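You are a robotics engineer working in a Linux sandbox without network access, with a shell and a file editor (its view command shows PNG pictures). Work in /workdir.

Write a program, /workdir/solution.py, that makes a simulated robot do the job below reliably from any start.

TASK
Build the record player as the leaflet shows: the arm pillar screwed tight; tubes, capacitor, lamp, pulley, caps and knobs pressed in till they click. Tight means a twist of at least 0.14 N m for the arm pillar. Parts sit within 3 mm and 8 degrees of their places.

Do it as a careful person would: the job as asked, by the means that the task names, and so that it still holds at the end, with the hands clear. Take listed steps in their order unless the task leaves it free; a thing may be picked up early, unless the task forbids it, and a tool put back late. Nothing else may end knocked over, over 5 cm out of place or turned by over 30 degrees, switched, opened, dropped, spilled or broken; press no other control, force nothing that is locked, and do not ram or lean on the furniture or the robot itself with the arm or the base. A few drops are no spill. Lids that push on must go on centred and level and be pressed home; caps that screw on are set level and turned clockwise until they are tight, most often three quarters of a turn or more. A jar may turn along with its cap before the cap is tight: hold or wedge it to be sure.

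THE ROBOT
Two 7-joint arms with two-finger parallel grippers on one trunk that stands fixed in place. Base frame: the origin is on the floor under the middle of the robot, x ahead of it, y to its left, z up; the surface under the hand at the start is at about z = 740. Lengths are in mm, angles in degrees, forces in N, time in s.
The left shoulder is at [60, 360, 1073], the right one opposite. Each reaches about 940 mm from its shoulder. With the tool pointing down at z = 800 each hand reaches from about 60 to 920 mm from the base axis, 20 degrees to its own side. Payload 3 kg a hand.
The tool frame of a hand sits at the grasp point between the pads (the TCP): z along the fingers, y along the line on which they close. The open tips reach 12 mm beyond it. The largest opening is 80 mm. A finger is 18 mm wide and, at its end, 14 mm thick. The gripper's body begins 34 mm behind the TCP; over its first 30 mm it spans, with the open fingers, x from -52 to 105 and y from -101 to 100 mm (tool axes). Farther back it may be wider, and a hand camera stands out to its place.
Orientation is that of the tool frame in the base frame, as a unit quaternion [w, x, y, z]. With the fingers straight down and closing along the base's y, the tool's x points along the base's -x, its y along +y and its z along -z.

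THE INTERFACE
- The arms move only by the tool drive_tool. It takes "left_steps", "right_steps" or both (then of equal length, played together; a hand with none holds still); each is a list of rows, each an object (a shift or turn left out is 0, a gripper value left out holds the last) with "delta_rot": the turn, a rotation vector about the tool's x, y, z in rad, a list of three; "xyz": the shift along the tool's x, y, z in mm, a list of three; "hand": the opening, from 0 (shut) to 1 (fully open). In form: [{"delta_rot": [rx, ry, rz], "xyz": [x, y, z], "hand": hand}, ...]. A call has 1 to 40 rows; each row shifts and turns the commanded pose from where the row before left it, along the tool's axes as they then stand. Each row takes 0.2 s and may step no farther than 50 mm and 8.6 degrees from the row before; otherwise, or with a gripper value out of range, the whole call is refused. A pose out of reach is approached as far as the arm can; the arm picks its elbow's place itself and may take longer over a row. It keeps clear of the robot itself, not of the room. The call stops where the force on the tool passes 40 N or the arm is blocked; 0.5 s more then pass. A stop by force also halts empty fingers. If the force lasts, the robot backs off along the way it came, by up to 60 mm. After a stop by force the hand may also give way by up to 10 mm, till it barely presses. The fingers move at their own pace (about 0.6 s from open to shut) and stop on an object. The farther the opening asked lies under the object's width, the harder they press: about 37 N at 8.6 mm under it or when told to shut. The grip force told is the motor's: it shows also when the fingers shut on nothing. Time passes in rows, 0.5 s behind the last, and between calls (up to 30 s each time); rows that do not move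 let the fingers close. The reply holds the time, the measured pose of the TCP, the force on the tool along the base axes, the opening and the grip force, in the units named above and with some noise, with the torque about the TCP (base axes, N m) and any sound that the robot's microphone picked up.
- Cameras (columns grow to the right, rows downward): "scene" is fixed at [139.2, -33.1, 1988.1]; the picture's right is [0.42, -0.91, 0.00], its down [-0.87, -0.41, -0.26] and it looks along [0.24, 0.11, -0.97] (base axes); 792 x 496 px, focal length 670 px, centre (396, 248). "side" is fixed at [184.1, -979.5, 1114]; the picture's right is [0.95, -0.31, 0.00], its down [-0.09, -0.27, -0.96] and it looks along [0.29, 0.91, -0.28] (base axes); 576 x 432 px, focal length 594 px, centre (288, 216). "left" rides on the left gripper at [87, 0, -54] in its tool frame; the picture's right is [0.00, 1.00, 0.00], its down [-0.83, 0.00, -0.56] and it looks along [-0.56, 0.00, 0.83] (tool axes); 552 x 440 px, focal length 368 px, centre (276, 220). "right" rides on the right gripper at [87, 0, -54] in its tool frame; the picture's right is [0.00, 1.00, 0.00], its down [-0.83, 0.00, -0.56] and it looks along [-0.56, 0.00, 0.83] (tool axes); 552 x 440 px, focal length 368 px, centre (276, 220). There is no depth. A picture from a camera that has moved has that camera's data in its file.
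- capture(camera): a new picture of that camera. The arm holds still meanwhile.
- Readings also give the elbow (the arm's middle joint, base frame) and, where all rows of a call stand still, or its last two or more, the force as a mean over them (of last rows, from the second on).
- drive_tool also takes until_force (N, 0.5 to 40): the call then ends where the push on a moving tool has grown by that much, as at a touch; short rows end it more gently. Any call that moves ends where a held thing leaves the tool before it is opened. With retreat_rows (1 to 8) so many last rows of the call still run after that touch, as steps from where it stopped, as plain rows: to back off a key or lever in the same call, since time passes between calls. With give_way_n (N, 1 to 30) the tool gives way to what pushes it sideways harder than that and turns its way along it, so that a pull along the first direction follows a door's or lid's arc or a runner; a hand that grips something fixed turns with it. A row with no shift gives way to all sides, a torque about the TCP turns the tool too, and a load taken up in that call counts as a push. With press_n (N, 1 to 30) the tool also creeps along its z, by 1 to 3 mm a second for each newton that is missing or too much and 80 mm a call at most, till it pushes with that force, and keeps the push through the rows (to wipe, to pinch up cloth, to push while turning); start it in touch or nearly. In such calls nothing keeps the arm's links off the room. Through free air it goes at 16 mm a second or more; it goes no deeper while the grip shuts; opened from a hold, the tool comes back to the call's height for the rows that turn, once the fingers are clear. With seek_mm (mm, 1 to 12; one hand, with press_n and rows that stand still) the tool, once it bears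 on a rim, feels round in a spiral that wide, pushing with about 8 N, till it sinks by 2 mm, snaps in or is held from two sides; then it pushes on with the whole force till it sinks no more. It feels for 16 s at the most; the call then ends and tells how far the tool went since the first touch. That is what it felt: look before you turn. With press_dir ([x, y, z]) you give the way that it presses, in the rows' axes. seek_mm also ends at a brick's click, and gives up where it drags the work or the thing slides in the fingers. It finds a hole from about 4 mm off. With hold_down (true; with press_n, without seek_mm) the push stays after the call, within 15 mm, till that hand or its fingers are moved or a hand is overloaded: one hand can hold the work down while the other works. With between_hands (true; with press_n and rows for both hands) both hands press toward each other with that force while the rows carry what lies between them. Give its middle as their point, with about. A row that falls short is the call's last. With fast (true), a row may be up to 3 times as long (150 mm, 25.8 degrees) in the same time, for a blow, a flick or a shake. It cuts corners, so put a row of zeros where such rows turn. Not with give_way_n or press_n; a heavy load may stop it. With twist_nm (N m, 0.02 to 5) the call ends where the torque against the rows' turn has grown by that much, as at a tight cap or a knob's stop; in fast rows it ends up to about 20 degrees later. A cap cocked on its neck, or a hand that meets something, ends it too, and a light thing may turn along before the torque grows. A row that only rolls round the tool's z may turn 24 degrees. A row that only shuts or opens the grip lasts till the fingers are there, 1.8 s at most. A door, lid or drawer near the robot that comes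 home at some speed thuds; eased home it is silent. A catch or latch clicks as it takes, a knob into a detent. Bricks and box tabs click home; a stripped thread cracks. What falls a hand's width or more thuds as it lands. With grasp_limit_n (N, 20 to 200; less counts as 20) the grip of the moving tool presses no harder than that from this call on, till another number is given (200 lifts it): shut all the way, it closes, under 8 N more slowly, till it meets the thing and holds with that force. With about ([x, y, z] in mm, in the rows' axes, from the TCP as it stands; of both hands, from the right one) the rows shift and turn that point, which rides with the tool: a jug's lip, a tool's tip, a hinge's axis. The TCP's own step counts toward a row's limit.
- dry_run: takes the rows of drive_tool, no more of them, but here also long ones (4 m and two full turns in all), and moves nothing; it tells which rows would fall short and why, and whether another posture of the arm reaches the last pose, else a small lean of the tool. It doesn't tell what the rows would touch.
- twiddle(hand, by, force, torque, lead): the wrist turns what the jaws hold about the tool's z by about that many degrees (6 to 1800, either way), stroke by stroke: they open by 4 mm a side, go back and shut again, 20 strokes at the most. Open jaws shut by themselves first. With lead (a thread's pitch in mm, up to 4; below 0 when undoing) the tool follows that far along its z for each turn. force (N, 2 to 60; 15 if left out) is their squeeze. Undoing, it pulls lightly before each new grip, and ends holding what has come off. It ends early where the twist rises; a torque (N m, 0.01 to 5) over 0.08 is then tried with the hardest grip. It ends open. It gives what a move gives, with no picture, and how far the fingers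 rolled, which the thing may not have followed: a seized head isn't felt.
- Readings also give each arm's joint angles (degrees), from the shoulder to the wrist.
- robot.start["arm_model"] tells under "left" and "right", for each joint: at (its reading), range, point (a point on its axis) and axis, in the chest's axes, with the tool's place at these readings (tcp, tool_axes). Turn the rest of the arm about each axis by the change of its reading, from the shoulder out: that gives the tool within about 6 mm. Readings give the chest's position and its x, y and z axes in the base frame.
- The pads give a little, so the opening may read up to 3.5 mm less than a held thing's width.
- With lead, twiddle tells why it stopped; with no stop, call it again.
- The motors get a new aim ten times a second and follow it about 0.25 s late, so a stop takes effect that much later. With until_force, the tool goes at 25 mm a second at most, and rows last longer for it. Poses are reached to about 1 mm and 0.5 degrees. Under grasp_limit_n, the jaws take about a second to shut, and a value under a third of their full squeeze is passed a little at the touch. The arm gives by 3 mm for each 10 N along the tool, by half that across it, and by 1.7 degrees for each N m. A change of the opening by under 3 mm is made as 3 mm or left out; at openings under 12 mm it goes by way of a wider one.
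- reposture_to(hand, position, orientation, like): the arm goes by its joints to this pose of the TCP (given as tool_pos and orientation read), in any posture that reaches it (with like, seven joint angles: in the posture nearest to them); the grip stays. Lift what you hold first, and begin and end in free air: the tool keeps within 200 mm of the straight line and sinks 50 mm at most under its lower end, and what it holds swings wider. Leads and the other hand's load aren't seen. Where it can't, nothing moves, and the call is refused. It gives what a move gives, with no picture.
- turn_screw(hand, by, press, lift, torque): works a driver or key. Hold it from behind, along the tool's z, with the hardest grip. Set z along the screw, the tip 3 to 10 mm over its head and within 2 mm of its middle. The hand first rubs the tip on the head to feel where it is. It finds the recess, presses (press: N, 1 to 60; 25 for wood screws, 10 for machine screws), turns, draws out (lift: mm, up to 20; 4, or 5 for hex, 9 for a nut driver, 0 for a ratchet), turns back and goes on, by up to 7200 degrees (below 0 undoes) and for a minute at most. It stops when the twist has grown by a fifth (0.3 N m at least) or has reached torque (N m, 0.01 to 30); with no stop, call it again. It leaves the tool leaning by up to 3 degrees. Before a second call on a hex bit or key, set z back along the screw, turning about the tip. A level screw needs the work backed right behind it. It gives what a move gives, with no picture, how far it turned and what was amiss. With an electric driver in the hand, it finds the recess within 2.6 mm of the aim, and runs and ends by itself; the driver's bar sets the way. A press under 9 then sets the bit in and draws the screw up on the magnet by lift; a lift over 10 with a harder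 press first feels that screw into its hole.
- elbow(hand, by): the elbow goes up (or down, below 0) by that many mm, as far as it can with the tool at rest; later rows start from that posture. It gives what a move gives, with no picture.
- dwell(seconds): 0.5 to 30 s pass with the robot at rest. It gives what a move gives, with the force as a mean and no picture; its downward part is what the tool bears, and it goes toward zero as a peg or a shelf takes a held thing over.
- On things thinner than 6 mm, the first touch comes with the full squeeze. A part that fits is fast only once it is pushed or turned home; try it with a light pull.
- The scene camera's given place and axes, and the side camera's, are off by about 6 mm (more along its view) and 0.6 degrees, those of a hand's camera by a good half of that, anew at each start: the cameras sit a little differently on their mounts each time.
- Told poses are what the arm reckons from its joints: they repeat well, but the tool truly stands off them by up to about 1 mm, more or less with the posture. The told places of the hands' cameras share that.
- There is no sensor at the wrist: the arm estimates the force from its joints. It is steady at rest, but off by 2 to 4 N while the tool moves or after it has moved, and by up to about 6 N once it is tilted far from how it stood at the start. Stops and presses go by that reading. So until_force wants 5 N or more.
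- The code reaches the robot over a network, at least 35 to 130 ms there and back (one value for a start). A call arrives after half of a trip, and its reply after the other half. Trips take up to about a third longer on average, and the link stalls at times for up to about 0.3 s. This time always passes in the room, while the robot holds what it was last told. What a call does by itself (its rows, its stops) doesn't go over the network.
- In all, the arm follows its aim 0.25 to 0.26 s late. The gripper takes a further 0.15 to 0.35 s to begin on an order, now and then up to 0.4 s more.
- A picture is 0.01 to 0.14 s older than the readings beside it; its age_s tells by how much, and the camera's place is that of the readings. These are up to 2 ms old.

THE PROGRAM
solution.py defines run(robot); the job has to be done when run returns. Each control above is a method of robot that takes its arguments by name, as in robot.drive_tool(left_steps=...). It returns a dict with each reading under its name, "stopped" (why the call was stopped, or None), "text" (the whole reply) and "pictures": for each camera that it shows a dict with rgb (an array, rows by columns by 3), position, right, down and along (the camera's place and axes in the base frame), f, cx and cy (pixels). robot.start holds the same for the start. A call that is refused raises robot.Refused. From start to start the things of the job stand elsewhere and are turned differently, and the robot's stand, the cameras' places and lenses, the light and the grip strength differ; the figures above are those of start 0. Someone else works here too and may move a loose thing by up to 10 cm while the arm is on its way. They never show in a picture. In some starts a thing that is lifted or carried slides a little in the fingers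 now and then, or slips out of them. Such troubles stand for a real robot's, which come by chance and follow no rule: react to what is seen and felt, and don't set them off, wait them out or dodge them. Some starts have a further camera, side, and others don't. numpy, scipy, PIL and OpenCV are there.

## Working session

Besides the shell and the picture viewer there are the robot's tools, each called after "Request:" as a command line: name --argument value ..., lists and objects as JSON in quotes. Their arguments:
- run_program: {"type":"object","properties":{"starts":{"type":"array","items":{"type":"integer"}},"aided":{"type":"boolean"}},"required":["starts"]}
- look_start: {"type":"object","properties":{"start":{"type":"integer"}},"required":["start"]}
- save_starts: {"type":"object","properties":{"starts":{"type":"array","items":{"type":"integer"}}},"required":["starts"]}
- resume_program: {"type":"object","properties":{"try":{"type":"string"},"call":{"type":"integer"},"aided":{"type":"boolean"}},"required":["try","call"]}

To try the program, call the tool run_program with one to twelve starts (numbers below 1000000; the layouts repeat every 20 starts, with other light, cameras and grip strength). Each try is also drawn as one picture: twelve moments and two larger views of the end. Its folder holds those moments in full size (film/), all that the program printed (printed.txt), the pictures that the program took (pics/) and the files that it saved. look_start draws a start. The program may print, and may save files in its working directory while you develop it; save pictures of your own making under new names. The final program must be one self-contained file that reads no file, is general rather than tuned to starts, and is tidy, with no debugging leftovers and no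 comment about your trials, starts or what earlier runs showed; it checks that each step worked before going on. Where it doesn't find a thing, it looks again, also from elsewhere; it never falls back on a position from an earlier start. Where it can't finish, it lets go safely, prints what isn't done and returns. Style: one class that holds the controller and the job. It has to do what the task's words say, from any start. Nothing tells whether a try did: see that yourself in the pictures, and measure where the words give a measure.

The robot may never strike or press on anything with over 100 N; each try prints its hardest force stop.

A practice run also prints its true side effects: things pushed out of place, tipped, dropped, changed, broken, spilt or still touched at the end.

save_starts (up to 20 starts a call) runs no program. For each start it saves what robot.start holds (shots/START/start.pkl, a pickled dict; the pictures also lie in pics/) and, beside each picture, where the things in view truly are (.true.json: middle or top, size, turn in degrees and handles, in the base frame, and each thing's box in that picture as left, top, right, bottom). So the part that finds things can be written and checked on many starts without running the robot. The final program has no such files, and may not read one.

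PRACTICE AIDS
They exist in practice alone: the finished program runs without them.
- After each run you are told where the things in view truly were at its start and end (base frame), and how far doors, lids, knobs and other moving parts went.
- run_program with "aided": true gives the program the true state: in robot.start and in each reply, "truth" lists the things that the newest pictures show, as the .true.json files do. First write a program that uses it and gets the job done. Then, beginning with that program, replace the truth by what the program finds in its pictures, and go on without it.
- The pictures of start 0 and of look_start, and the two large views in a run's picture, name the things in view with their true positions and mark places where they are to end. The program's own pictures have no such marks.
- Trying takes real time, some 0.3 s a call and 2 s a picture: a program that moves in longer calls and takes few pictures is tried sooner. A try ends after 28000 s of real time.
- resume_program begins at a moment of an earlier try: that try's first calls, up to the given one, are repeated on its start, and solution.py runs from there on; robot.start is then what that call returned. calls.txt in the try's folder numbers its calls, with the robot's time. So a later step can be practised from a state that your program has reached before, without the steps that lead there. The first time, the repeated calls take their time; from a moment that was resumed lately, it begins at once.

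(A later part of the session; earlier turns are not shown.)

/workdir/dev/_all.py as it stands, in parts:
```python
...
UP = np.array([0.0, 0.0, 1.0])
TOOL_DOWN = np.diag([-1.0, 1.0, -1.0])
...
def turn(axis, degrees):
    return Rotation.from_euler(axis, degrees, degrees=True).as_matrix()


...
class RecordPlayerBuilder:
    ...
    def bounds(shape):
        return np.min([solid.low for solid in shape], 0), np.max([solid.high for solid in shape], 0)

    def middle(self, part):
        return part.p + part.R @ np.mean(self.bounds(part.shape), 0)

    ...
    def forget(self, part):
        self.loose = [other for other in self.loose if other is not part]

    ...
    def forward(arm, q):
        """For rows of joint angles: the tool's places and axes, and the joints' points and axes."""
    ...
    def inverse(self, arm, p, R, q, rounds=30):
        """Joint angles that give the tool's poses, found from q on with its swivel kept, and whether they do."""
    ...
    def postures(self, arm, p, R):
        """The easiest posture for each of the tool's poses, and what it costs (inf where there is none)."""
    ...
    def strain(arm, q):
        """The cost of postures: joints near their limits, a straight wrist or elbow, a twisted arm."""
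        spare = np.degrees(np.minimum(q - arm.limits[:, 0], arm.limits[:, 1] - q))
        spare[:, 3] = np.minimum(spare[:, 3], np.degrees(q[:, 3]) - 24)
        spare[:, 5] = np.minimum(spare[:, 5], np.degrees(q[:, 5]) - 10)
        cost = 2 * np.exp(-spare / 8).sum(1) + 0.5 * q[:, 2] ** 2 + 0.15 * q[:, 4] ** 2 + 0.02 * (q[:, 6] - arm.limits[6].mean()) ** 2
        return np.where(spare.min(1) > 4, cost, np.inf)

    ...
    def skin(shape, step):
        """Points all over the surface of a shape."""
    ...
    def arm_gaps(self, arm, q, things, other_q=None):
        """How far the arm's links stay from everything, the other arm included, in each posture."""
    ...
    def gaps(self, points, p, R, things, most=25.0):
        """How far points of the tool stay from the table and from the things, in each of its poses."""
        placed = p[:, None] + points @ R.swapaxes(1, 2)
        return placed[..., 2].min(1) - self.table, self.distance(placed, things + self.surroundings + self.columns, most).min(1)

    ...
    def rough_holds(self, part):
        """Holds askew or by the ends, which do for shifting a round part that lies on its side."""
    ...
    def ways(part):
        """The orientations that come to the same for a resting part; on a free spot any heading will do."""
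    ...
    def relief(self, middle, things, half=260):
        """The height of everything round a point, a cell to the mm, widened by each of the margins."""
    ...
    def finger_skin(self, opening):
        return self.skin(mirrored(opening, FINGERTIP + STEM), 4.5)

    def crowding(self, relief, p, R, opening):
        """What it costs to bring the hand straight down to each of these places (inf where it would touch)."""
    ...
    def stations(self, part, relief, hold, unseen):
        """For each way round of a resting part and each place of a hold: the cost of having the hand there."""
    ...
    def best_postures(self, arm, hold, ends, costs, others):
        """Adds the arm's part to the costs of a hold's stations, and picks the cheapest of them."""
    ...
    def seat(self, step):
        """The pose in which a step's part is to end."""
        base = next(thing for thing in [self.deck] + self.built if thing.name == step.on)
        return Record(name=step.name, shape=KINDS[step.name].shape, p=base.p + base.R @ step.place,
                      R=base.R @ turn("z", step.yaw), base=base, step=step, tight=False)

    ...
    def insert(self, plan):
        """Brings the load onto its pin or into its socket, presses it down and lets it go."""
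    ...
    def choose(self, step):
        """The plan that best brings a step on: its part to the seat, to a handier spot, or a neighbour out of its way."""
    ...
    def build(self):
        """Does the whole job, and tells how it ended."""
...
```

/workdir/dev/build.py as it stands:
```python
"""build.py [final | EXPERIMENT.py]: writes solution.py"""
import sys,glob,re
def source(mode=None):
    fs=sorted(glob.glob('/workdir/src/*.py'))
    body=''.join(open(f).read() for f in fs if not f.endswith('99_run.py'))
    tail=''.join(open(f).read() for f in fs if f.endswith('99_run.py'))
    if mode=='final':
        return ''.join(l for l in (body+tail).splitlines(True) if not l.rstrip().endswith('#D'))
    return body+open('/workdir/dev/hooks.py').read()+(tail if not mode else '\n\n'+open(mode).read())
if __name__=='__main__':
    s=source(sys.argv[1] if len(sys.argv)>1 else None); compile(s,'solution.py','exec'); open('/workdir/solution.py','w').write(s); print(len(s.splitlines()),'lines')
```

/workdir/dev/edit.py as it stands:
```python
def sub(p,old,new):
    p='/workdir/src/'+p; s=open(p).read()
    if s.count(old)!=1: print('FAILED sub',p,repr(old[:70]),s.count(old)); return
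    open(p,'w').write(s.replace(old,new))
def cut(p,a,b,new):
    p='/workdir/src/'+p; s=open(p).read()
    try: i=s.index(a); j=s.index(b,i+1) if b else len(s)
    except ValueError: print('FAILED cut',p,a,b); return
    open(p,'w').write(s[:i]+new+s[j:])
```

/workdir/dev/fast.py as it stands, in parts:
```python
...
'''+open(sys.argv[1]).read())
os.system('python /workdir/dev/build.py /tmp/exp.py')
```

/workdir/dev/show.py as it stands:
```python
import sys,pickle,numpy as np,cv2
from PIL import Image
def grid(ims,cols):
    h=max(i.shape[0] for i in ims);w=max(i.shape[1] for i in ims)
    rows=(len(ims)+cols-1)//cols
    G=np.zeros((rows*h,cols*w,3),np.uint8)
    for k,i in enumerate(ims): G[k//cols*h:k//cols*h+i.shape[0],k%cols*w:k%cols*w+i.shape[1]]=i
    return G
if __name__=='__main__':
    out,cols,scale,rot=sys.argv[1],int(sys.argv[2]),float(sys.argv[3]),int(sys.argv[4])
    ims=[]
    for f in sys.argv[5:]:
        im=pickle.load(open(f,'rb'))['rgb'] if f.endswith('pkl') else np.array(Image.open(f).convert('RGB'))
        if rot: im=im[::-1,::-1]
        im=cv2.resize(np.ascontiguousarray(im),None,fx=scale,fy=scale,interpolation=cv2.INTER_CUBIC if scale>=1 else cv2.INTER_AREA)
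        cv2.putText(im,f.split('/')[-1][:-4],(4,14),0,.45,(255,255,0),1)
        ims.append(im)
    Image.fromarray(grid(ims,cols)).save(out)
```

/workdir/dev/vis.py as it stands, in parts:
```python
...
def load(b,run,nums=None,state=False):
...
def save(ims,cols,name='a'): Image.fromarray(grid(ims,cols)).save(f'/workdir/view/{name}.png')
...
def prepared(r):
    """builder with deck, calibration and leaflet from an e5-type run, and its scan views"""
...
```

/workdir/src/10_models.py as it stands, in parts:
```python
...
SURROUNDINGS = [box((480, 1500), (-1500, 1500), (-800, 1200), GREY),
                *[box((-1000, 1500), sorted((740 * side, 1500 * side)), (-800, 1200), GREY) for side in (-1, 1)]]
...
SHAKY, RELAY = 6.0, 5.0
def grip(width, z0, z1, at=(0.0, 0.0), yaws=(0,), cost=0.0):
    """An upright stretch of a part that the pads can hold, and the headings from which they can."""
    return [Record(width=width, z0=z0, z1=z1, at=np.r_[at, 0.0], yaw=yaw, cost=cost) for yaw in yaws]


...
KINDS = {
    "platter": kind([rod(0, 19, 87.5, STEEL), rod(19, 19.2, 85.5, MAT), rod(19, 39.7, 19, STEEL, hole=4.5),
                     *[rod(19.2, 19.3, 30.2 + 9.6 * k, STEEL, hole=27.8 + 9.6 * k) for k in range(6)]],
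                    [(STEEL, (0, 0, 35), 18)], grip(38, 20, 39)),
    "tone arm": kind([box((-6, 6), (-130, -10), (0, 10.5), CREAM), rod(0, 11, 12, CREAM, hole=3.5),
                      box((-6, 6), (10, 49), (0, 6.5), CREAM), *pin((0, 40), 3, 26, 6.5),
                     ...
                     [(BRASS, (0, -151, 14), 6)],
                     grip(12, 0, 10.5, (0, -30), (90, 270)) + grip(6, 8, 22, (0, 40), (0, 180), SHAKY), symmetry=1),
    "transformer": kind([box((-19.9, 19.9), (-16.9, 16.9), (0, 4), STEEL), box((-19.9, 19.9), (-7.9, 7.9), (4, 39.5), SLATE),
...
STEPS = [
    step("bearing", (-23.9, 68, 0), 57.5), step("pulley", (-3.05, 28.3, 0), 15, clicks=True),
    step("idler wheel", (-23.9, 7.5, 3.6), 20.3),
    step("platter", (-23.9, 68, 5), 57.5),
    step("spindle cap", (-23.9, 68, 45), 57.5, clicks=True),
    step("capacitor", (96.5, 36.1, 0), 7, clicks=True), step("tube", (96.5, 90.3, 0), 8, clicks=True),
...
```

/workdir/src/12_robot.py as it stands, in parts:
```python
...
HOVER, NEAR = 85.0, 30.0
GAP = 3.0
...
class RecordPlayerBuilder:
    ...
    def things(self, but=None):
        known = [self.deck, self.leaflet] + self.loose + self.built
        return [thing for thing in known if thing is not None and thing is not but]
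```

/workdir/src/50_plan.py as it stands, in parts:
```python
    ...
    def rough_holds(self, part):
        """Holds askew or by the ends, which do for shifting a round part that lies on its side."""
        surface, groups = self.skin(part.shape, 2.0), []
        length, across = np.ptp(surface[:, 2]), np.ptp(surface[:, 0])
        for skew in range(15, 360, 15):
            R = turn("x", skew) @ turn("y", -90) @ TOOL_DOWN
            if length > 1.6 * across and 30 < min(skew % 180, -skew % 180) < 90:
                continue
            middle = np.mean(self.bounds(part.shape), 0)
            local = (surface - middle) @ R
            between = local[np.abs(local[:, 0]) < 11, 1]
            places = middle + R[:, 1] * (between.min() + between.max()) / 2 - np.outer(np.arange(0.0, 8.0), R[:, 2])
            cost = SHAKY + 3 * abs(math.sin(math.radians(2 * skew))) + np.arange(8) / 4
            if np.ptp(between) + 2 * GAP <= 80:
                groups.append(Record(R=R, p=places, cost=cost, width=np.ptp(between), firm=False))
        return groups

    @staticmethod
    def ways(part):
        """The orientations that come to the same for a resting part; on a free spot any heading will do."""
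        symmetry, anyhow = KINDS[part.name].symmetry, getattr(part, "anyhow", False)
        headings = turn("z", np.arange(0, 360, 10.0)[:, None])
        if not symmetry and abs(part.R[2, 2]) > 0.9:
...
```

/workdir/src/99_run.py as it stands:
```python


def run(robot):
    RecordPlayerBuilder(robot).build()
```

```bash
cat /tmp/bash_jobs.1000/684667cd3271/rc 2>/dev/null; cat /tmp/p0.txt /tmp/p1.txt; ps aux | grep plantest | head
```

```text
0
0 139 s: tube NONE; lamp RELAY l -90 c27.2 h12 e-7 w23 g8/8 then l -40 c11.7 h20 e-7 w18 g8/8 (5s)
1 97 s: tube RELAY l -90 c19.3 h36 e-5 w73 g3/4 then l -50 c3.1 h41 e-2 w27 g8/8 (10s); lamp RELAY r 90 c23.3 h11 e5 w18 g8/8 then r -40 c11.9 h20 e-7 w18 g8/8 (7s); arm pillar RELAY r -80 c13.0 h5 e-2 w27 g8/8 then r -45 c3.3 h18 e-5 w27 g8/8 (8s); tone arm RELAY r -5 c15.3 h19 e0 w6 g8/8 then r 5 c2.2 h14 e0 w12 g8/8 (8s)
2 100 s: lamp RELAY r -65 c22.1 h12 e-7 w18 g8/8 then r -40 c12.0 h20 e-7 w18 g8/8 (7s); tone arm RELAY r 25 c16.5 h20 e0 w6 g8/8 then r 5 c3.0 h14 e0 w12 g8/8 (10s)
3 105 s: capacitor l -45 c8.1 h27 e-7 w32 g3/8 (9s); lamp RELAY r -65 c21.8 h12 e-7 w18 g8/8 then r -40 c11.8 h20 e-7 w18 g8/8 (7s); arm pillar RELAY r -90 c16.6 h30 e-3 w60 g8/8 then r -45 c3.0 h18 e-5 w27 g8/8 (7s); tone arm RELAY r -20 c17.6 h20 e0 w6 g8/8 then l 5 c3.3 h14 e0 w12 g8/8 (11s)
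4 96 s: tube RELAY l 90 c16.0 h17 e7 w30 g8/8 then l -50 c3.2 h41 e-2 w27 g8/8 (15s); tube RELAY l -90 c18.3 h12 e-5 w30 g6/8 then l -50 c3.1 h41 e-2 w27 g8/8 (6s); lamp l 55 c13.8 h19 e7 w18 g8/8 (17s)
5 92 s: tube l 60 c8.2 h38 e7 w27 g8/8 (8s); lamp RELAY l -90 c25.6 h12 e-6 w23 g8/8 then l -40 c11.7 h20 e-7 w18 g8/8 (6s); tone arm RELAY r -5 c14.9 h21 e0 w6 g8/8 then r 5 c2.2 h14 e0 w12 g8/8 (9s)
6 103 s: lamp r -40 c12.3 h20 e-7 w18 g8/8 (14s); arm pillar r -75 c8.8 h32 e-7 w27 g8/8 (3s); tone arm RELAY l 10 c16.1 h20 e0 w6 g8/8 then l 5 c2.9 h14 e0 w12 g8/8 (10s)
7 121 s: lamp r 55 c12.2 h19 e7 w18 g8/8 (15s); tone arm NONE
8 100 s: capacitor r 70 c7.8 h50 e7 w32 g6/8 (8s); tube r 60 c6.7 h38 e2 w27 g8/8 (7s); lamp r 55 c12.2 h19 e7 w18 g8/8 (14s); arm pillar RELAY r 90 c18.8 h30 e-6 w60 g6/8 then r -45 c3.1 h18 e-5 w27 g8/8 (6s); tone arm RELAY r -5 c14.6 h19 e0 w6 g8/8 then r 5 c2.2 h14 e0 w12 g8/8 (8s)
9 75 s: capacitor r 65 c6.2 h50 e5 w32 g8/8 (6s); lamp RELAY r -65 c21.5 h12 e-7 w18 g8/8 then r -40 c11.9 h20 e-7 w18 g8/8 (5s)
10 109 s: tube RELAY l -90 c17.1 h36 e-4 w73 g4/4 then l -50 c3.3 h41 e-2 w27 g8/6 (14s); lamp NONE; arm pillar RELAY r -85 c13.7 h5 e-2 w27 g8/8 then r -45 c3.0 h18 e-5 w27 g8/8 (6s)
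11 97 s: lamp r -40 c13.0 h20 e-7 w18 g8/8 (14s); arm pillar RELAY r 90 c14.8 h30 e-1 w60 g8/8 then r -45 c3.2 h18 e-5 w27 g8/8 (6s)
12 89 s: lamp RELAY r -70 c22.9 h12 e-7 w18 g8/8 then r -40 c11.9 h20 e-7 w18 g8/8 (7s); tone arm RELAY l 45 c14.0 h17 e0 w12 g8/8 then r 5 c2.2 h14 e0 w12 g8/8 (10s)
13 100 s: capacitor r 60 c8.5 h42 e7 w32 g3/8 (8s); tube l -60 c6.5 h38 e-5 w27 g4/3 (8s); tube RELAY l -85 c15.8 h17 e-5 w30 g3/8 then l -50 c3.1 h41 e-2 w27 g8/8 (10s); lamp RELAY r 90 c23.9 h11 e5 w18 g8/8 then r -40 c11.9 h20 e-7 w18 g8/8 (7s); tone arm RELAY r -10 c14.7 h20 e0 w6 g8/8 then r 5 c2.3 h14 e0 w12 g8/8 (9s)
14 87 s: capacitor RELAY l 90 c15.2 h29 e0 w57 g8/8 then r -40 c3.6 h37 e-2 w32 g8/8 (13s); lamp r -40 c12.2 h20 e-7 w18 g8/8 (14s); tone arm r 5 c5.6 h14 e-0 w12 g8/8 (4s)
15 103 s: capacitor l 65 c5.7 h50 e5 w32 g8/8 (6s); lamp r -40 c12.5 h20 e-7 w18 g8/8 (16s); tone arm RELAY r 25 c16.3 h20 e0 w6 g8/8 then r 5 c3.0 h14 e0 w12 g8/8 (10s)
16 85 s: capacitor r -50 c6.2 h50 e-5 w32 g4/8 (6s); tube RELAY r 90 c17.5 h36 e-4 w73 g4/4 then l -50 c3.1 h41 e-2 w27 g8/8 (13s); lamp RELAY l 90 c28.0 h12 e-6 w26 g6/6 then r 55 c12.1 h19 e7 w18 g8/8 (6s)
17 80 s: lamp RELAY r -90 c24.6 h9 e-7 w18 g3/8 then r 55 c12.1 h19 e7 w18 g8/8 (7s); arm pillar r 80 c7.9 h20 e5 w27 g8/8 (2s); tone arm RELAY r 5 c14.1 h19 e0 w6 g8/8 then r 5 c2.2 h14 e0 w12 g8/8 (7s)
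18 98 s: lamp l 55 c14.7 h19 e7 w18 g8/8 (16s); arm pillar r -65 c8.1 h32 e-7 w27 g8/8 (2s); tone arm RELAY r 30 c17.6 h20 e0 w6 g8/8 then r 5 c3.9 h14 e0 w12 g8/8 (11s)
19 100 s: tube RELAY l -80 c12.9 h17 e0 w30 g8/8 then l -50 c3.1 h41 e-2 w27 g8/8 (15s); tube RELAY l -85 c15.0 h13 e0 w30 g8/8 then l -50 c3.1 h41 e-2 w27 g8/8 (6s); lamp l 55 c13.3 h19 e7 w18 g8/8 (14s); tone arm l 45 c8.5 h17 e-0 w12 g8/8 (3s)
agent     6098  0.0  0.0   4320  2648 ?        S    00:45   0:00 grep plantest
```

```bash
cd /workdir
cat > dev/plantest.py <<'E'
from vis import *
def world(s):
    r=(glob.glob(f'runs/009_start{s}')+glob.glob(f'runs/010_start{s}'))[0]; b,W=prepared(r); b.loose=pickle.load(open(r+'/loose.pkl','rb'))
    for p in b.loose: p.shape=KINDS[p.name].shape
    b.surroundings=[Record(shape=SURROUNDINGS,p=b.deck.p,R=b.deck.R)]; b.log=lambda *a:None
    for a in b.arms: a.q=a.rest
    return b
say=lambda pl:'%s %s %.0f c%.1f h%.0f e%.0f w%.0f g%s'%(pl.ends[0].name,pl.arm.side[0],np.degrees(np.arctan2(pl.R[2,0],-pl.R[2,2])),pl.cost,pl.p[2],pl.p[0],pl.width,'/'.join('%g'%round(g) for g in pl.gaps))
def upto(b,name):
    for st in STEPS:
        if st.name==name: return st
        b.forget([p for p in b.loose if p.name==st.name][0]); b.built.append(b.seat(st))
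def play(b,st,out):
    for k in range(5):
        try: pl=b.choose(st)
        except Trouble as e: out.append('NONE '+str(e)); b.built.append(b.seat(st)); return
        b.forget(pl.ends[0])
        if pl.ends[-1].step:
            if pl.cost>6 and st.name!='lamp' : out.append(say(pl))
            b.built.append(b.seat(st)); return
        out.append('RELAY '+say(pl)); r=pl.ends[-1]; b.loose.append(Record(name=r.name,shape=r.shape,p=r.p,R=pl.ways[-1]))
    out.append('LOOP '+st.name)
if __name__=='__main__':
  for s in sys.argv[1:]:
    s,*only=s.split(':'); b=world(s); out=[]; t0=time.time()
    for st in [upto(b,only[0])] if only else STEPS: play(b,st,out)
    print(s,round(time.time()-t0),'s:','; '.join(out),flush=True)
E
timeout 500 python dev/plantest.py 0:tube "7:tone arm" 10:lamp
```

```text
0 60 s: 
7 20 s: NONE there is no way to take the tone arm
10 34 s: NONE there is no way to take the lamp
```

```bash
cd /workdir; cat > dev/t.py <<'E'
from plantest import *
ims=[]
for s,name in (('7','tone arm'),('10','lamp')):
    b=world(s); st=upto(b,name); part=[p for p in b.loose if p.name==name][0]
    print(s,name,part.p-b.deck.p,part.R.round(2).tolist(),b.deck.p)
    others=b.things(but=part); rel=b.relief(part.p,b.things(),200)
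    h=np.clip((rel.heights[1]-b.table)*3,0,255).astype('u1'); ims.append(cv2.resize(cv2.applyColorMap(h,cv2.COLORMAP_VIRIDIS)[...,::-1],None,fx=1.5,fy=1.5))
    rel=b.relief(part.p,others)
    holds=b.holds(name)+([] if KINDS[name].symmetry else b.rough_holds(part))
    res=[]
    for h in holds:
        c=b.stations(part,rel,h,2.0)
        if np.isfinite(c).any():
            f=[b.best_postures(a,h,[part],[c],others) for a in b.arms]
            res.append((round(np.degrees(np.arctan2(h.R[2,0],-h.R[2,2]))),round(h.width),round(float((c+h.cost).min()),1),[x and round(x.cost,1) for x in f]))
    print(res)
save(ims,2)
E
timeout 500 python dev/t.py
```

```text
7 tone arm [  84.74 -219.19  -62.  ] [[-0.11, 0.99, 0.0], [-0.99, -0.11, 0.0], [0.0, 0.0, 1.0]] [474.68   0.25 802.07]
[(60, 6, 13.5, [None, np.float64(14.1)])]
10 lamp [174.43 -38.31 -53.  ] [[0.0, -0.71, 0.7], [0.0, 0.7, 0.71], [-1.0, 0.0, 0.0]] [674.45 -50.13 802.33]
[(-90, 25, 12.7, [None, None]), (-90, 26, 12.8, [None, None]), (90, 23, 15.5, [None, None]), (90, 25, 13.2, [None, None]), (90, 26, 14.3, [None, None])]
```

View /workdir/view/a.png

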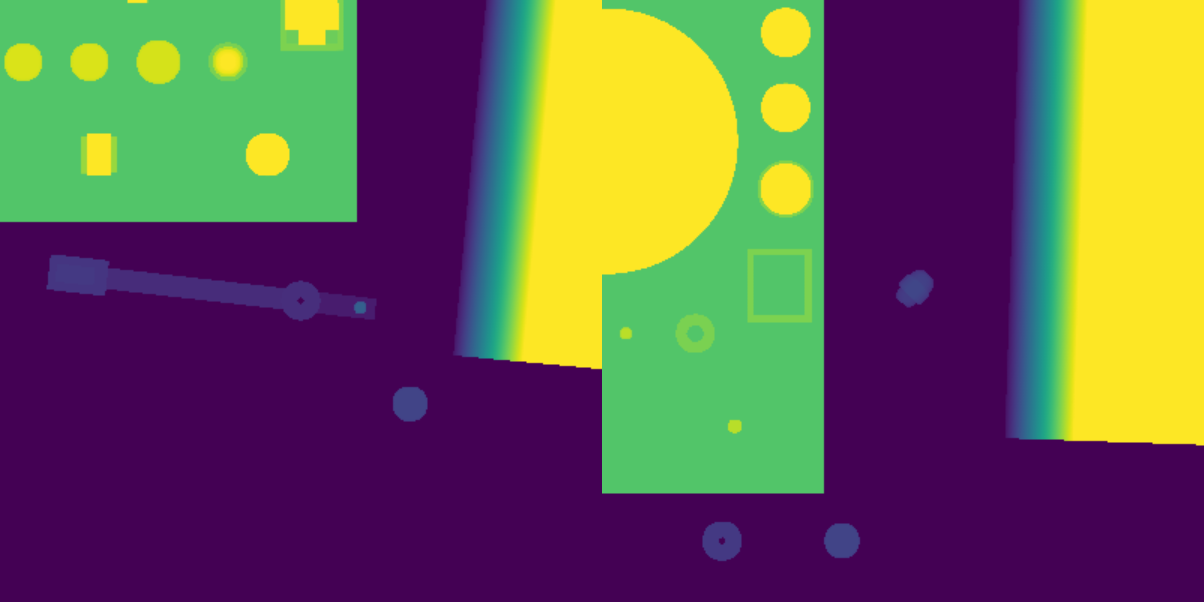

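```bash
cd /workdir; cat > dev/t.py <<'E'
import sys; sys.path.insert(0,'/workdir/dev')
from edit import *
sub('10_models.py','grip(6, 8, 22, (0, 40), (0, 180), SHAKY)','grip(6, 8, 22, (0, 40), range(0, 360, 20), SHAKY)')
cut('50_plan.py','        for skew in range(15, 360, 15):','    @staticmethod\n    def ways','''        middle = np.mean(self.bounds(part.shape), 0)
        for skew in range(0, 360, 15):
            if length > 1.6 * across and 30 < min(skew % 180, -skew % 180) < 90:
                continue
            upright = turn("x", skew) @ turn("y", -90) @ TOOL_DOWN
            local = (surface - middle) @ upright
            between = local[np.abs(local[:, 0]) < 11, 1]
            places = middle + upright[:, 1] * (between.min() + between.max()) / 2 - np.outer(np.arange(0.0, 9.0), upright[:, 2])
            cost = SHAKY + 3 * abs(math.sin(math.radians(2 * skew))) + np.arange(9) / 4
            for lean in (0, -12, 12, -24, 24, -36, 36) if np.ptp(between) + 2 * GAP <= 80 else ():
                groups.append(Record(R=upright @ turn("y", lean), p=places, cost=cost + abs(lean) / 24, width=np.ptp(between), firm=False))
        return sorted(groups, key=lambda group: group.cost[0])

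''')
E
python dev/t.py; cat > dev/why.py <<'E'
from plantest import *
s,name=sys.argv[1].split(':')
b=world(s); st=upto(b,name); part=[p for p in b.loose if p.name==name][0]
others=b.things(but=part); rel=b.relief(part.p,others)
holds=b.holds(name)+([] if KINDS[name].symmetry else b.rough_holds(part))
for h in holds:
    c=b.stations(part,rel,h,2.0)
    if np.isfinite(c).any():
        k,j=np.unravel_index((c+h.cost).argmin(),c.shape); W=b.ways(part)[k]; p,R=part.p+W@h.p[j],W@h.R; out=[]
        for a in b.arms:
            q,sn=b.postures(a,p[None],R[None]); up,ok=b.inverse(a,p[None]+HOVER*UP,R[None],q,10)
            out.append((round(float(sn[0]),1),round(float(b.strain(a,up)[0]),1),bool(ok[0]),round(float(b.arm_gaps(a,q,others)[0])),round(np.degrees(q[0,3]))))
        print('z',R[:,2].round(2),'y',R[:,1].round(2),round(h.width),round(float((c+h.cost).min()),1),out)
E
timeout 250 python dev/why.py 10:lamp | head -30; timeout 250 python dev/why.py "7:tone arm" | head -30
```

```text
z [-0.25  0.17 -0.95] y [0.5  0.87 0.03] 26 11.2 [(inf, inf, False, 48, 18), (inf, inf, False, 60, 18)]
z [-0.28  0.13 -0.95] y [ 0.5   0.87 -0.03] 26 12.7 [(inf, inf, False, 45, 18), (inf, inf, False, 60, 18)]
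z [-0.07  0.07 -0.99] y [-0.26  0.96  0.09] 23 14.9 [(inf, inf, False, 51, 18), (inf, inf, False, 60, 20)]
z [-0.07  0.07 -0.99] y [0.26 0.97 0.05] 26 12.0 [(inf, inf, False, 51, 18), (inf, inf, False, 60, 20)]
z [ 0.07 -0.07 -0.99] y [ 0.26 -0.96  0.09] 23 14.9 [(inf, inf, False, 41, 19), (inf, inf, False, 58, 21)]
z [ 0.07 -0.07 -0.99] y [-0.26 -0.97  0.05] 26 13.0 [(inf, inf, False, 41, 19), (inf, inf, False, 58, 21)]
z [-0.  0. -1.] y [-0.01  1.    0.  ] 25 12.7 [(inf, inf, False, 49, 18), (inf, inf, False, 60, 20)]
z [ 0.07 -0.07 -0.99] y [ 0.   -1.    0.07] 25 12.6 [(inf, inf, False, 41, 19), (inf, inf, False, 58, 21)]
z [-0.2  -0.05 -0.98] y [-0.26  0.96  0.  ] 23 10.6 [(inf, inf, False, 37, 18), (inf, inf, False, 60, 18)]
z [-0.2   0.05 -0.98] y [0.25 0.97 0.  ] 26 10.6 [(inf, inf, False, 44, 18), (inf, inf, False, 60, 18)]
z [ 0.05  0.09 -0.99] y [-0.26 -0.96 -0.1 ] 26 15.5 [(inf, inf, False, 51, 18), (inf, inf, False, 60, 22)]
z [-0.21 -0.   -0.98] y [-0.01  1.    0.  ] 25 11.0 [(inf, inf, False, 40, 18), (inf, inf, False, 60, 18)]
z [ 0.13  0.07 -0.99] y [ 0.   -1.   -0.07] 25 14.1 [(inf, inf, False, 42, 19), (inf, inf, False, 60, 23)]
z [-0.39 -0.11 -0.91] y [-0.26  0.96  0.  ] 23 11.6 [(inf, inf, False, 25, 18), (inf, inf, False, 60, 18)]
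z [-0.39  0.1  -0.91] y [0.25 0.97 0.  ] 26 11.6 [(inf, inf, False, 35, 18), (inf, inf, False, 60, 18)]
z [-0.41 -0.   -0.91] y [-0.01  1.    0.  ] 25 12.1 [(inf, inf, False, 29, 18), (inf, inf, False, 60, 18)]
z [-0.08  0.02 -1.  ] y [0.29 0.96 0.  ] 6 7.4 [(inf, 1.1, False, 55, 21), (0.2, 0.1, True, 60, 120)]
z [ 0.07 -0.05 -1.  ] y [-0.6 -0.8  0. ] 6 6.8 [(0.2, 0.1, True, 37, 54), (0.5, 0.4, True, 60, 121)]
z [ 0.04  0.08 -1.  ] y [ 0.89 -0.45  0.  ] 6 10.6 [(inf, 0.4, True, 59, 31), (0.7, 0.8, True, 59, 123)]
z [-0.05  0.07 -1.  ] y [0.83 0.55 0.  ] 6 11.2 [(inf, 1.1, False, 60, 42), (0.3, 0.2, True, 60, 123)]
z [-0.07  0.05 -1.  ] y [0.6 0.8 0. ] 6 6.5 [(inf, 0.8, False, 57, 26), (0.3, 0.1, True, 60, 121)]
z [ 0.05 -0.07 -1.  ] y [-0.83 -0.55  0.  ] 6 9.2 [(0.4, 0.4, True, 40, 53), (0.4, 0.4, True, 60, 121)]
z [ 0.08 -0.02 -1.  ] y [-0.29 -0.96  0.  ] 6 9.6 [(0.2, 0.1, True, 40, 50), (0.5, 0.4, True, 60, 121)]
z [ 0.  0. -1.] y [0.83 0.55 0.  ] 6 14.0 [(0.8, 0.2, True, 57, 33), (0.4, 0.4, True, 58, 121)]
z [ 0.  0. -1.] y [0.6 0.8 0. ] 6 7.0 [(0.4, 0.1, True, 49, 40), (0.4, 0.4, True, 50, 121)]
z [ 0.  0. -1.] y [0.29 0.96 0.  ] 6 8.5 [(1.1, 0.2, True, 48, 31), (0.4, 0.3, True, 48, 120)]
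z [ 0.  0. -1.] y [-0.89  0.45  0.  ] 6 13.9 [(1.3, 0.8, True, 56, 36), (0.4, 0.3, True, 60, 122)]
z [ 0.  0. -1.] y [-0.83 -0.55  0.  ] 6 9.1 [(0.6, 0.4, True, 49, 44), (0.4, 0.3, True, 60, 121)]
z [ 0.  0. -1.] y [-0.6 -0.8  0. ] 6 6.5 [(0.5, 0.2, True, 47, 40), (0.4, 0.4, True, 60, 121)]
z [ 0.  0. -1.] y [-0.29 -0.96  0.  ] 6 10.1 [(0.5, 0.2, True, 49, 40), (0.4, 0.4, True, 60, 121)]
z [ 0.  0. -1.] y [ 0.89 -0.45  0.  ] 6 13.9 [(0.5, 0.2, True, 56, 38), (0.8, 1.2, True, 58, 122)]
z [-0.17  0.05 -0.98] y [0.29 0.96 0.  ] 6 6.9 [(inf, inf, False, 60, 21), (0.1, 0.1, True, 60, 117)]
z [ 0.14 -0.1  -0.98] y [-0.6 -0.8  0. ] 6 7.3 [(0.2, 0.1, True, 31, 63), (0.5, 0.5, True, 60, 122)]
z [-0.1   0.14 -0.98] y [0.83 0.55 0.  ] 6 12.9 [(inf, inf, False, 60, 20), (0.2, 0.1, True, 60, 121)]
z [-0.14  0.1  -0.98] y [0.6 0.8 0. ] 6 6.9 [(inf, inf, False, 60, 20), (0.2, 0.1, True, 60, 118)]
z [ 0.1  -0.14 -0.98] y [-0.83 -0.55  0.  ] 6 10.4 [(0.4, 0.4, True, 30, 61), (0.4, 0.4, True, 60, 120)]
z [ 0.17 -0.05 -0.98] y [-0.29 -0.96  0.  ] 6 16.2 [(0.2, 0.1, True, 36, 58), (0.6, 0.5, True, 60, 122)]
z [ 0.08 -0.02 -1.  ] y [0.29 0.96 0.  ] 6 9.7 [(0.2, 0.1, True, 40, 49), (0.6, 0.5, True, 60, 121)]
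z [ 0.04  0.08 -1.  ] y [-0.89  0.45  0.  ] 6 10.9 [(inf, 1.5, True, 59, 31), (0.5, 0.4, True, 59, 123)]
z [-0.07  0.05 -1.  ] y [-0.6 -0.8  0. ] 6 6.7 [(inf, 0.8, False, 57, 24), (0.3, 0.1, True, 60, 121)]
z [ 0.07 -0.05 -1.  ] y [0.6 0.8 0. ] 6 9.6 [(0.1, 0.1, True, 42, 55), (0.6, 0.4, True, 47, 124)]
z [-0.05  0.07 -1.  ] y [-0.83 -0.55  0.  ] 6 10.4 [(inf, inf, True, 60, 31), (0.3, 0.1, True, 60, 123)]
z [-0.08  0.02 -1.  ] y [-0.29 -0.96  0.  ] 6 17.3 [(inf, inf, True, 60, 24), (0.3, 0.1, True, 60, 122)]
z [ 0.08  0.16 -0.98] y [ 0.89 -0.45  0.  ] 6 9.3 [(inf, 0.9, False, 60, 26), (0.6, 0.7, True, 60, 123)]
z [ 0.17 -0.05 -0.98] y [0.29 0.96 0.  ] 6 16.5 [(0.1, 0.1, True, 36, 58), (0.7, 0.6, True, 60, 122)]
z [-0.14  0.1  -0.98] y [-0.6 -0.8  0. ] 6 7.2 [(inf, inf, False, 60, 20), (0.2, 0.1, True, 60, 118)]
```

```bash
cd /workdir; cat > dev/t.py <<'E'
import sys; sys.path.insert(0,'/workdir/dev')
from edit import *
cut('50_plan.py','        middle = np.mean(self.bounds(part.shape), 0)\n        for skew','    @staticmethod\n    def ways','''        middle = np.mean(self.bounds(part.shape), 0)
        shifts = np.stack(np.meshgrid([0.0, -3, 3, -5.5, 5.5], 0.0, -np.arange(0.0, 9.0)), -1).reshape(-1, 3)
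        for skew in range(0, 360, 15):
            upright = turn("x", skew) @ turn("y", -90) @ TOOL_DOWN
            local = (surface - middle) @ upright
            between = local[np.abs(local[:, 0]) < 11, 1]
            if np.ptp(between) + 2 * GAP > 80 or length > 1.6 * across and 30 < min(skew % 180, -skew % 180) < 90:
                continue
            places = middle + upright[:, 1] * (between.min() + between.max()) / 2 + shifts @ upright.T
            cost = SHAKY + 3 * abs(math.sin(math.radians(2 * skew))) + np.abs(shifts) @ [0.4, 0, 0.25]
            groups += [Record(R=upright @ turn("y", lean), p=places, cost=cost + abs(lean) / 24, width=np.ptp(between), firm=False)
                       for lean in (0, -8, 8, -15, 15, -22, 22, -32, 32)]
        return sorted(groups, key=lambda group: group.cost[0])

''')
E
python dev/t.py; timeout 250 python dev/why.py 10:lamp | awk '$3>0.1 || $2 ~ /^\[0.[1-9]/' | head -30; timeout 300 python dev/plantest.py "7:tone arm" 10:lamp
```

```text
z [-0.15  0.15 -0.98] y [0.5  0.86 0.05] 26 13.9 [(inf, inf, False, 50, 18), (inf, inf, False, 60, 19)]
z [-0.27  0.21 -0.94] y [0.5  0.86 0.05] 26 12.1 [(inf, inf, False, 48, 18), (inf, inf, False, 60, 18)]
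z [-0.22  0.13 -0.97] y [0.5  0.87 0.  ] 26 11.8 [(inf, inf, False, 48, 18), (inf, inf, False, 60, 18)]
z [-0.26  0.12 -0.96] y [ 0.5   0.87 -0.03] 26 12.6 [(inf, inf, False, 46, 18), (inf, inf, False, 60, 18)]
z [-0.01  0.11 -0.99] y [0.26 0.96 0.1 ] 26 15.4 [(inf, inf, False, 52, 18), (inf, inf, False, 60, 21)]
z [ 0.13  0.04 -0.99] y [ 0.26 -0.96 -0.  ] 23 13.5 [(inf, inf, False, 39, 19), (inf, inf, False, 58, 22)]
z [ 0.18  0.01 -0.98] y [-0.26 -0.97 -0.05] 26 16.3 [(inf, inf, False, 34, 19), (inf, inf, False, 53, 23)]
z [ 0.14  0.   -0.99] y [ 0.01 -1.   -0.  ] 25 13.4 [(inf, inf, False, 38, 19), (inf, inf, False, 57, 22)]
z [ 0.19  0.07 -0.98] y [ 0.   -1.   -0.07] 25 16.3 [(inf, inf, False, 37, 19), (inf, inf, False, 60, 7)]
z [-0.51  0.13 -0.85] y [0.25 0.97 0.  ] 26 13.8 [(inf, inf, False, 28, 18), (inf, inf, False, 60, 18)]
7 26 s: RELAY tone arm l 5 c16.4 h19 e0 w6 g8/8
10 50 s: NONE there is no way to take the lamp
```

```bash
cd /workdir; cat > dev/t.py <<'E'
from plantest import *
b=world('10'); st=upto(b,'lamp'); part=[p for p in b.loose if p.name=='lamp'][0]; others=b.things(but=part); m=b.middle(part); print(m,b.deck.p,b.leaflet.p, np.degrees(b.arms[1].limits).T)
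arm=b.arms[1]; rel=b.relief(part.p,others)
for flip in (0,180):
 for yaw in (-15,0,15):
  for lean in (8,11,14,17,20,24):
    out=[]
    for e in (0,3,6):
      R=turn('z',yaw)@turn('y',-lean)@TOOL_DOWN@turn('z',flip); p=m+[e,0,0]; p[2]=b.table+16
      q,c=b.postures(arm,p[None],R[None]); pp,RR=b.forward(arm,q)[:2]
      g=b.gaps(b.hand_skin,p[None],R[None],others)[1][0]
      out.append('%5.1f e%3.0f q4 %2.0f c%4.1f cr%4.1f'%(g,np.linalg.norm(pp-p),np.degrees(q[0,3]),c[0],b.crowding(rel,p[None],R,31)[0]))
    print(flip,yaw,lean,' | '.join(out))
E
timeout 500 python dev/t.py
```

```text
[857.05 -80.19 749.33] [674.45 -50.13 802.33] [924.87  31.78 744.18] [[-164.  -99. -164.    6. -164.  -33. -209.]
 [ 164.   99.  164.  174.  164.  179.  119.]]
0 -15 8  -9.4 e 24 q4 22 c inf cr inf |  -9.4 e 27 q4 22 c inf cr inf |  -9.4 e 30 q4 22 c inf cr inf
0 -15 11 -14.7 e 17 q4 23 c inf cr inf | -14.7 e 20 q4 23 c inf cr inf | -14.7 e 23 q4 22 c inf cr inf
0 -15 14 -20.2 e 10 q4 26 c inf cr inf | -20.2 e 17 q4 14 c inf cr inf | -20.2 e 16 q4 23 c inf cr inf
0 -15 17 -25.7 e  5 q4 32 c inf cr inf | -25.7 e  7 q4 29 c inf cr inf | -25.7 e 10 q4 26 c inf cr inf
0 -15 20 -30.5 e  0 q4 34 c 0.9 cr inf | -30.5 e  1 q4 27 c inf cr inf | -30.5 e  4 q4 32 c inf cr inf
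0 -15 24 -30.8 e  0 q4 44 c 0.4 cr inf | -30.8 e  0 q4 41 c 0.5 cr inf | -30.8 e  0 q4 37 c 0.7 cr inf
0 0 8  -9.4 e 21 q4 22 c inf cr inf |  -9.4 e 24 q4 22 c inf cr inf |  -9.4 e 27 q4 22 c inf cr inf
0 0 11 -14.7 e 14 q4 16 c inf cr inf | -14.7 e 16 q4 23 c inf cr inf | -14.7 e 19 q4 23 c inf cr inf
0 0 14 -20.2 e  6 q4 31 c inf cr inf | -20.2 e 10 q4 35 c inf cr inf | -20.2 e 11 q4 24 c inf cr inf
0 0 17 -25.7 e  0 q4 34 c 0.8 cr inf | -25.7 e  1 q4 27 c inf cr inf | -25.7 e  4 q4 32 c inf cr inf
0 0 20 -30.5 e  0 q4 44 c 0.4 cr inf | -30.5 e  0 q4 41 c 0.5 cr inf | -30.5 e  0 q4 37 c 0.7 cr inf
0 0 24 -30.8 e  0 q4 51 c 0.3 cr inf | -30.8 e  0 q4 49 c 0.4 cr inf | -30.8 e  0 q4 46 c 0.4 cr inf
0 15 8  -9.4 e 20 q4 22 c inf cr inf |  -9.4 e 23 q4 22 c inf cr inf |  -9.4 e 25 q4 22 c inf cr inf
0 15 11 -14.7 e 19 q4 44 c inf cr inf | -14.7 e 14 q4 23 c inf cr inf | -14.7 e 17 q4 23 c inf cr inf
0 15 14 -20.2 e  3 q4 31 c inf cr inf | -20.2 e  6 q4 30 c inf cr inf | -20.2 e  9 q4 29 c inf cr inf
0 15 17 -25.7 e  0 q4 39 c 0.5 cr inf | -25.7 e  0 q4 34 c 0.9 cr inf | -25.7 e  1 q4 27 c inf cr inf
0 15 20 -30.5 e  0 q4 47 c 0.3 cr inf | -30.5 e  0 q4 44 c 0.4 cr inf | -30.5 e  0 q4 41 c 0.5 cr inf
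0 15 24 -30.8 e  0 q4 54 c 0.4 cr inf | -30.8 e  0 q4 52 c 0.4 cr inf | -30.8 e  0 q4 50 c 0.4 cr inf
180 -15 8   0.4 e 24 q4 22 c inf cr inf |   3.4 e 27 q4 22 c inf cr 1.9 |   6.4 e 29 q4 22 c inf cr 0.9
180 -15 11  -1.8 e 17 q4 23 c inf cr inf |   1.2 e 20 q4 23 c inf cr inf |   3.4 e 23 q4 22 c inf cr 1.9
180 -15 14  -3.8 e 10 q4 28 c inf cr inf |  -1.7 e 20 q4  9 c inf cr inf |   0.8 e 16 q4 23 c inf cr inf
180 -15 17  -5.6 e  5 q4 32 c inf cr inf |  -4.3 e  7 q4 30 c inf cr inf |  -1.3 e 10 q4 24 c inf cr inf
180 -15 20  -8.7 e  0 q4 34 c 0.9 cr inf |  -6.3 e  1 q4 27 c inf cr inf |  -3.3 e  4 q4 31 c inf cr inf
180 -15 24 -11.6 e  0 q4 44 c 0.4 cr inf |  -8.6 e  0 q4 41 c 0.5 cr inf |  -7.9 e  0 q4 37 c 0.7 cr inf
180 0 8   2.8 e 21 q4 22 c inf cr 3.4 |   5.8 e 24 q4 22 c inf cr 0.9 |   8.8 e 27 q4 22 c inf cr 0.9
180 0 11   0.5 e 14 q4 20 c inf cr inf |   2.8 e 16 q4 23 c inf cr 3.4 |   5.6 e 19 q4 23 c inf cr 0.9
180 0 14  -1.7 e  6 q4 31 c inf cr inf |   0.0 e  8 q4 31 c inf cr inf |   3.0 e 11 q4 22 c inf cr 1.9
180 0 17  -5.1 e  0 q4 35 c 0.9 cr inf |  -2.2 e  1 q4 27 c inf cr inf |   0.2 e  4 q4 32 c inf cr inf
180 0 20  -7.2 e  0 q4 44 c 0.4 cr inf |  -4.2 e  0 q4 41 c 0.5 cr inf |  -3.1 e  0 q4 37 c 0.7 cr inf
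180 0 24  -9.6 e  0 q4 51 c 0.4 cr inf |  -8.2 e  0 q4 49 c 0.4 cr inf |  -6.1 e  0 q4 47 c 0.4 cr inf
180 15 8   0.4 e 20 q4 22 c inf cr inf |   3.4 e 23 q4 22 c inf cr 1.9 |   6.4 e 25 q4 22 c inf cr 0.9
180 15 11  -1.8 e  9 q4 28 c inf cr inf |   1.2 e 16 q4 17 c inf cr inf |   3.4 e 17 q4 23 c inf cr 1.9
180 15 14  -5.0 e  3 q4 31 c inf cr inf |  -2.0 e  6 q4 30 c inf cr inf |   0.8 e  9 q4 27 c inf cr inf
180 15 17  -9.8 e  0 q4 39 c 0.6 cr inf |  -6.8 e  0 q4 34 c 1.0 cr inf |  -3.8 e  1 q4 27 c inf cr inf
180 15 20 -14.1 e  0 q4 47 c 0.4 cr inf | -11.3 e  0 q4 45 c 0.5 cr inf |  -8.3 e  0 q4 41 c 0.6 cr inf
180 15 24 -14.9 e  0 q4 54 c 0.5 cr inf | -14.1 e  0 q4 52 c 0.5 cr inf | -13.1 e  0 q4 50 c 0.5 cr inf
```

```bash
cd /workdir; cat > dev/t10.py <<'E'
from plantest import *
b=world('10'); st=upto(b,'lamp'); part=[p for p in b.loose if p.name=='lamp'][0]; others=b.things(but=part); m=b.middle(part)
arm=b.arms[1]; rng=np.random.default_rng(0); res=[]
S=b.skin(part.shape,1.0)@part.R.T+part.p
t0=time.time()
while time.time()-t0<400:
    n=200; yaw=rng.uniform(-25,25,(n,1)); lean=rng.uniform(5,24,(n,1)); roll=rng.uniform(-25,25,(n,1)); e=rng.uniform(-6,8,n); d=rng.uniform(3,10.5,n)
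    R=turn('z',yaw)@turn('y',-lean)@TOOL_DOWN@turn('z',180)@turn('x',roll)
    p=m+R[:,:,0]*e[:,None]-R[:,:,2]*d[:,None]
    q,c=b.postures(arm,p,R); ok=np.flatnonzero(np.isfinite(c))
    if not len(ok): continue
    g=b.gaps(b.hand_skin,p[ok],R[ok],others)[1]; t=b.gaps(b.finger_skin(30.0),p[ok],R[ok],others)[0]
    for k,gg,tt in zip(ok,g,t):
        if gg>1 and tt>0.7: res.append((gg,tt,yaw[k,0],lean[k,0],roll[k,0],e[k],d[k],c[k]))
res.sort(reverse=True); print(len(res)); print(np.array(res[:25]).round(1))
E
nohup python dev/t10.py > /tmp/t10.txt 2>&1 &
python dev/build.py
```

```text
1809 lines
```

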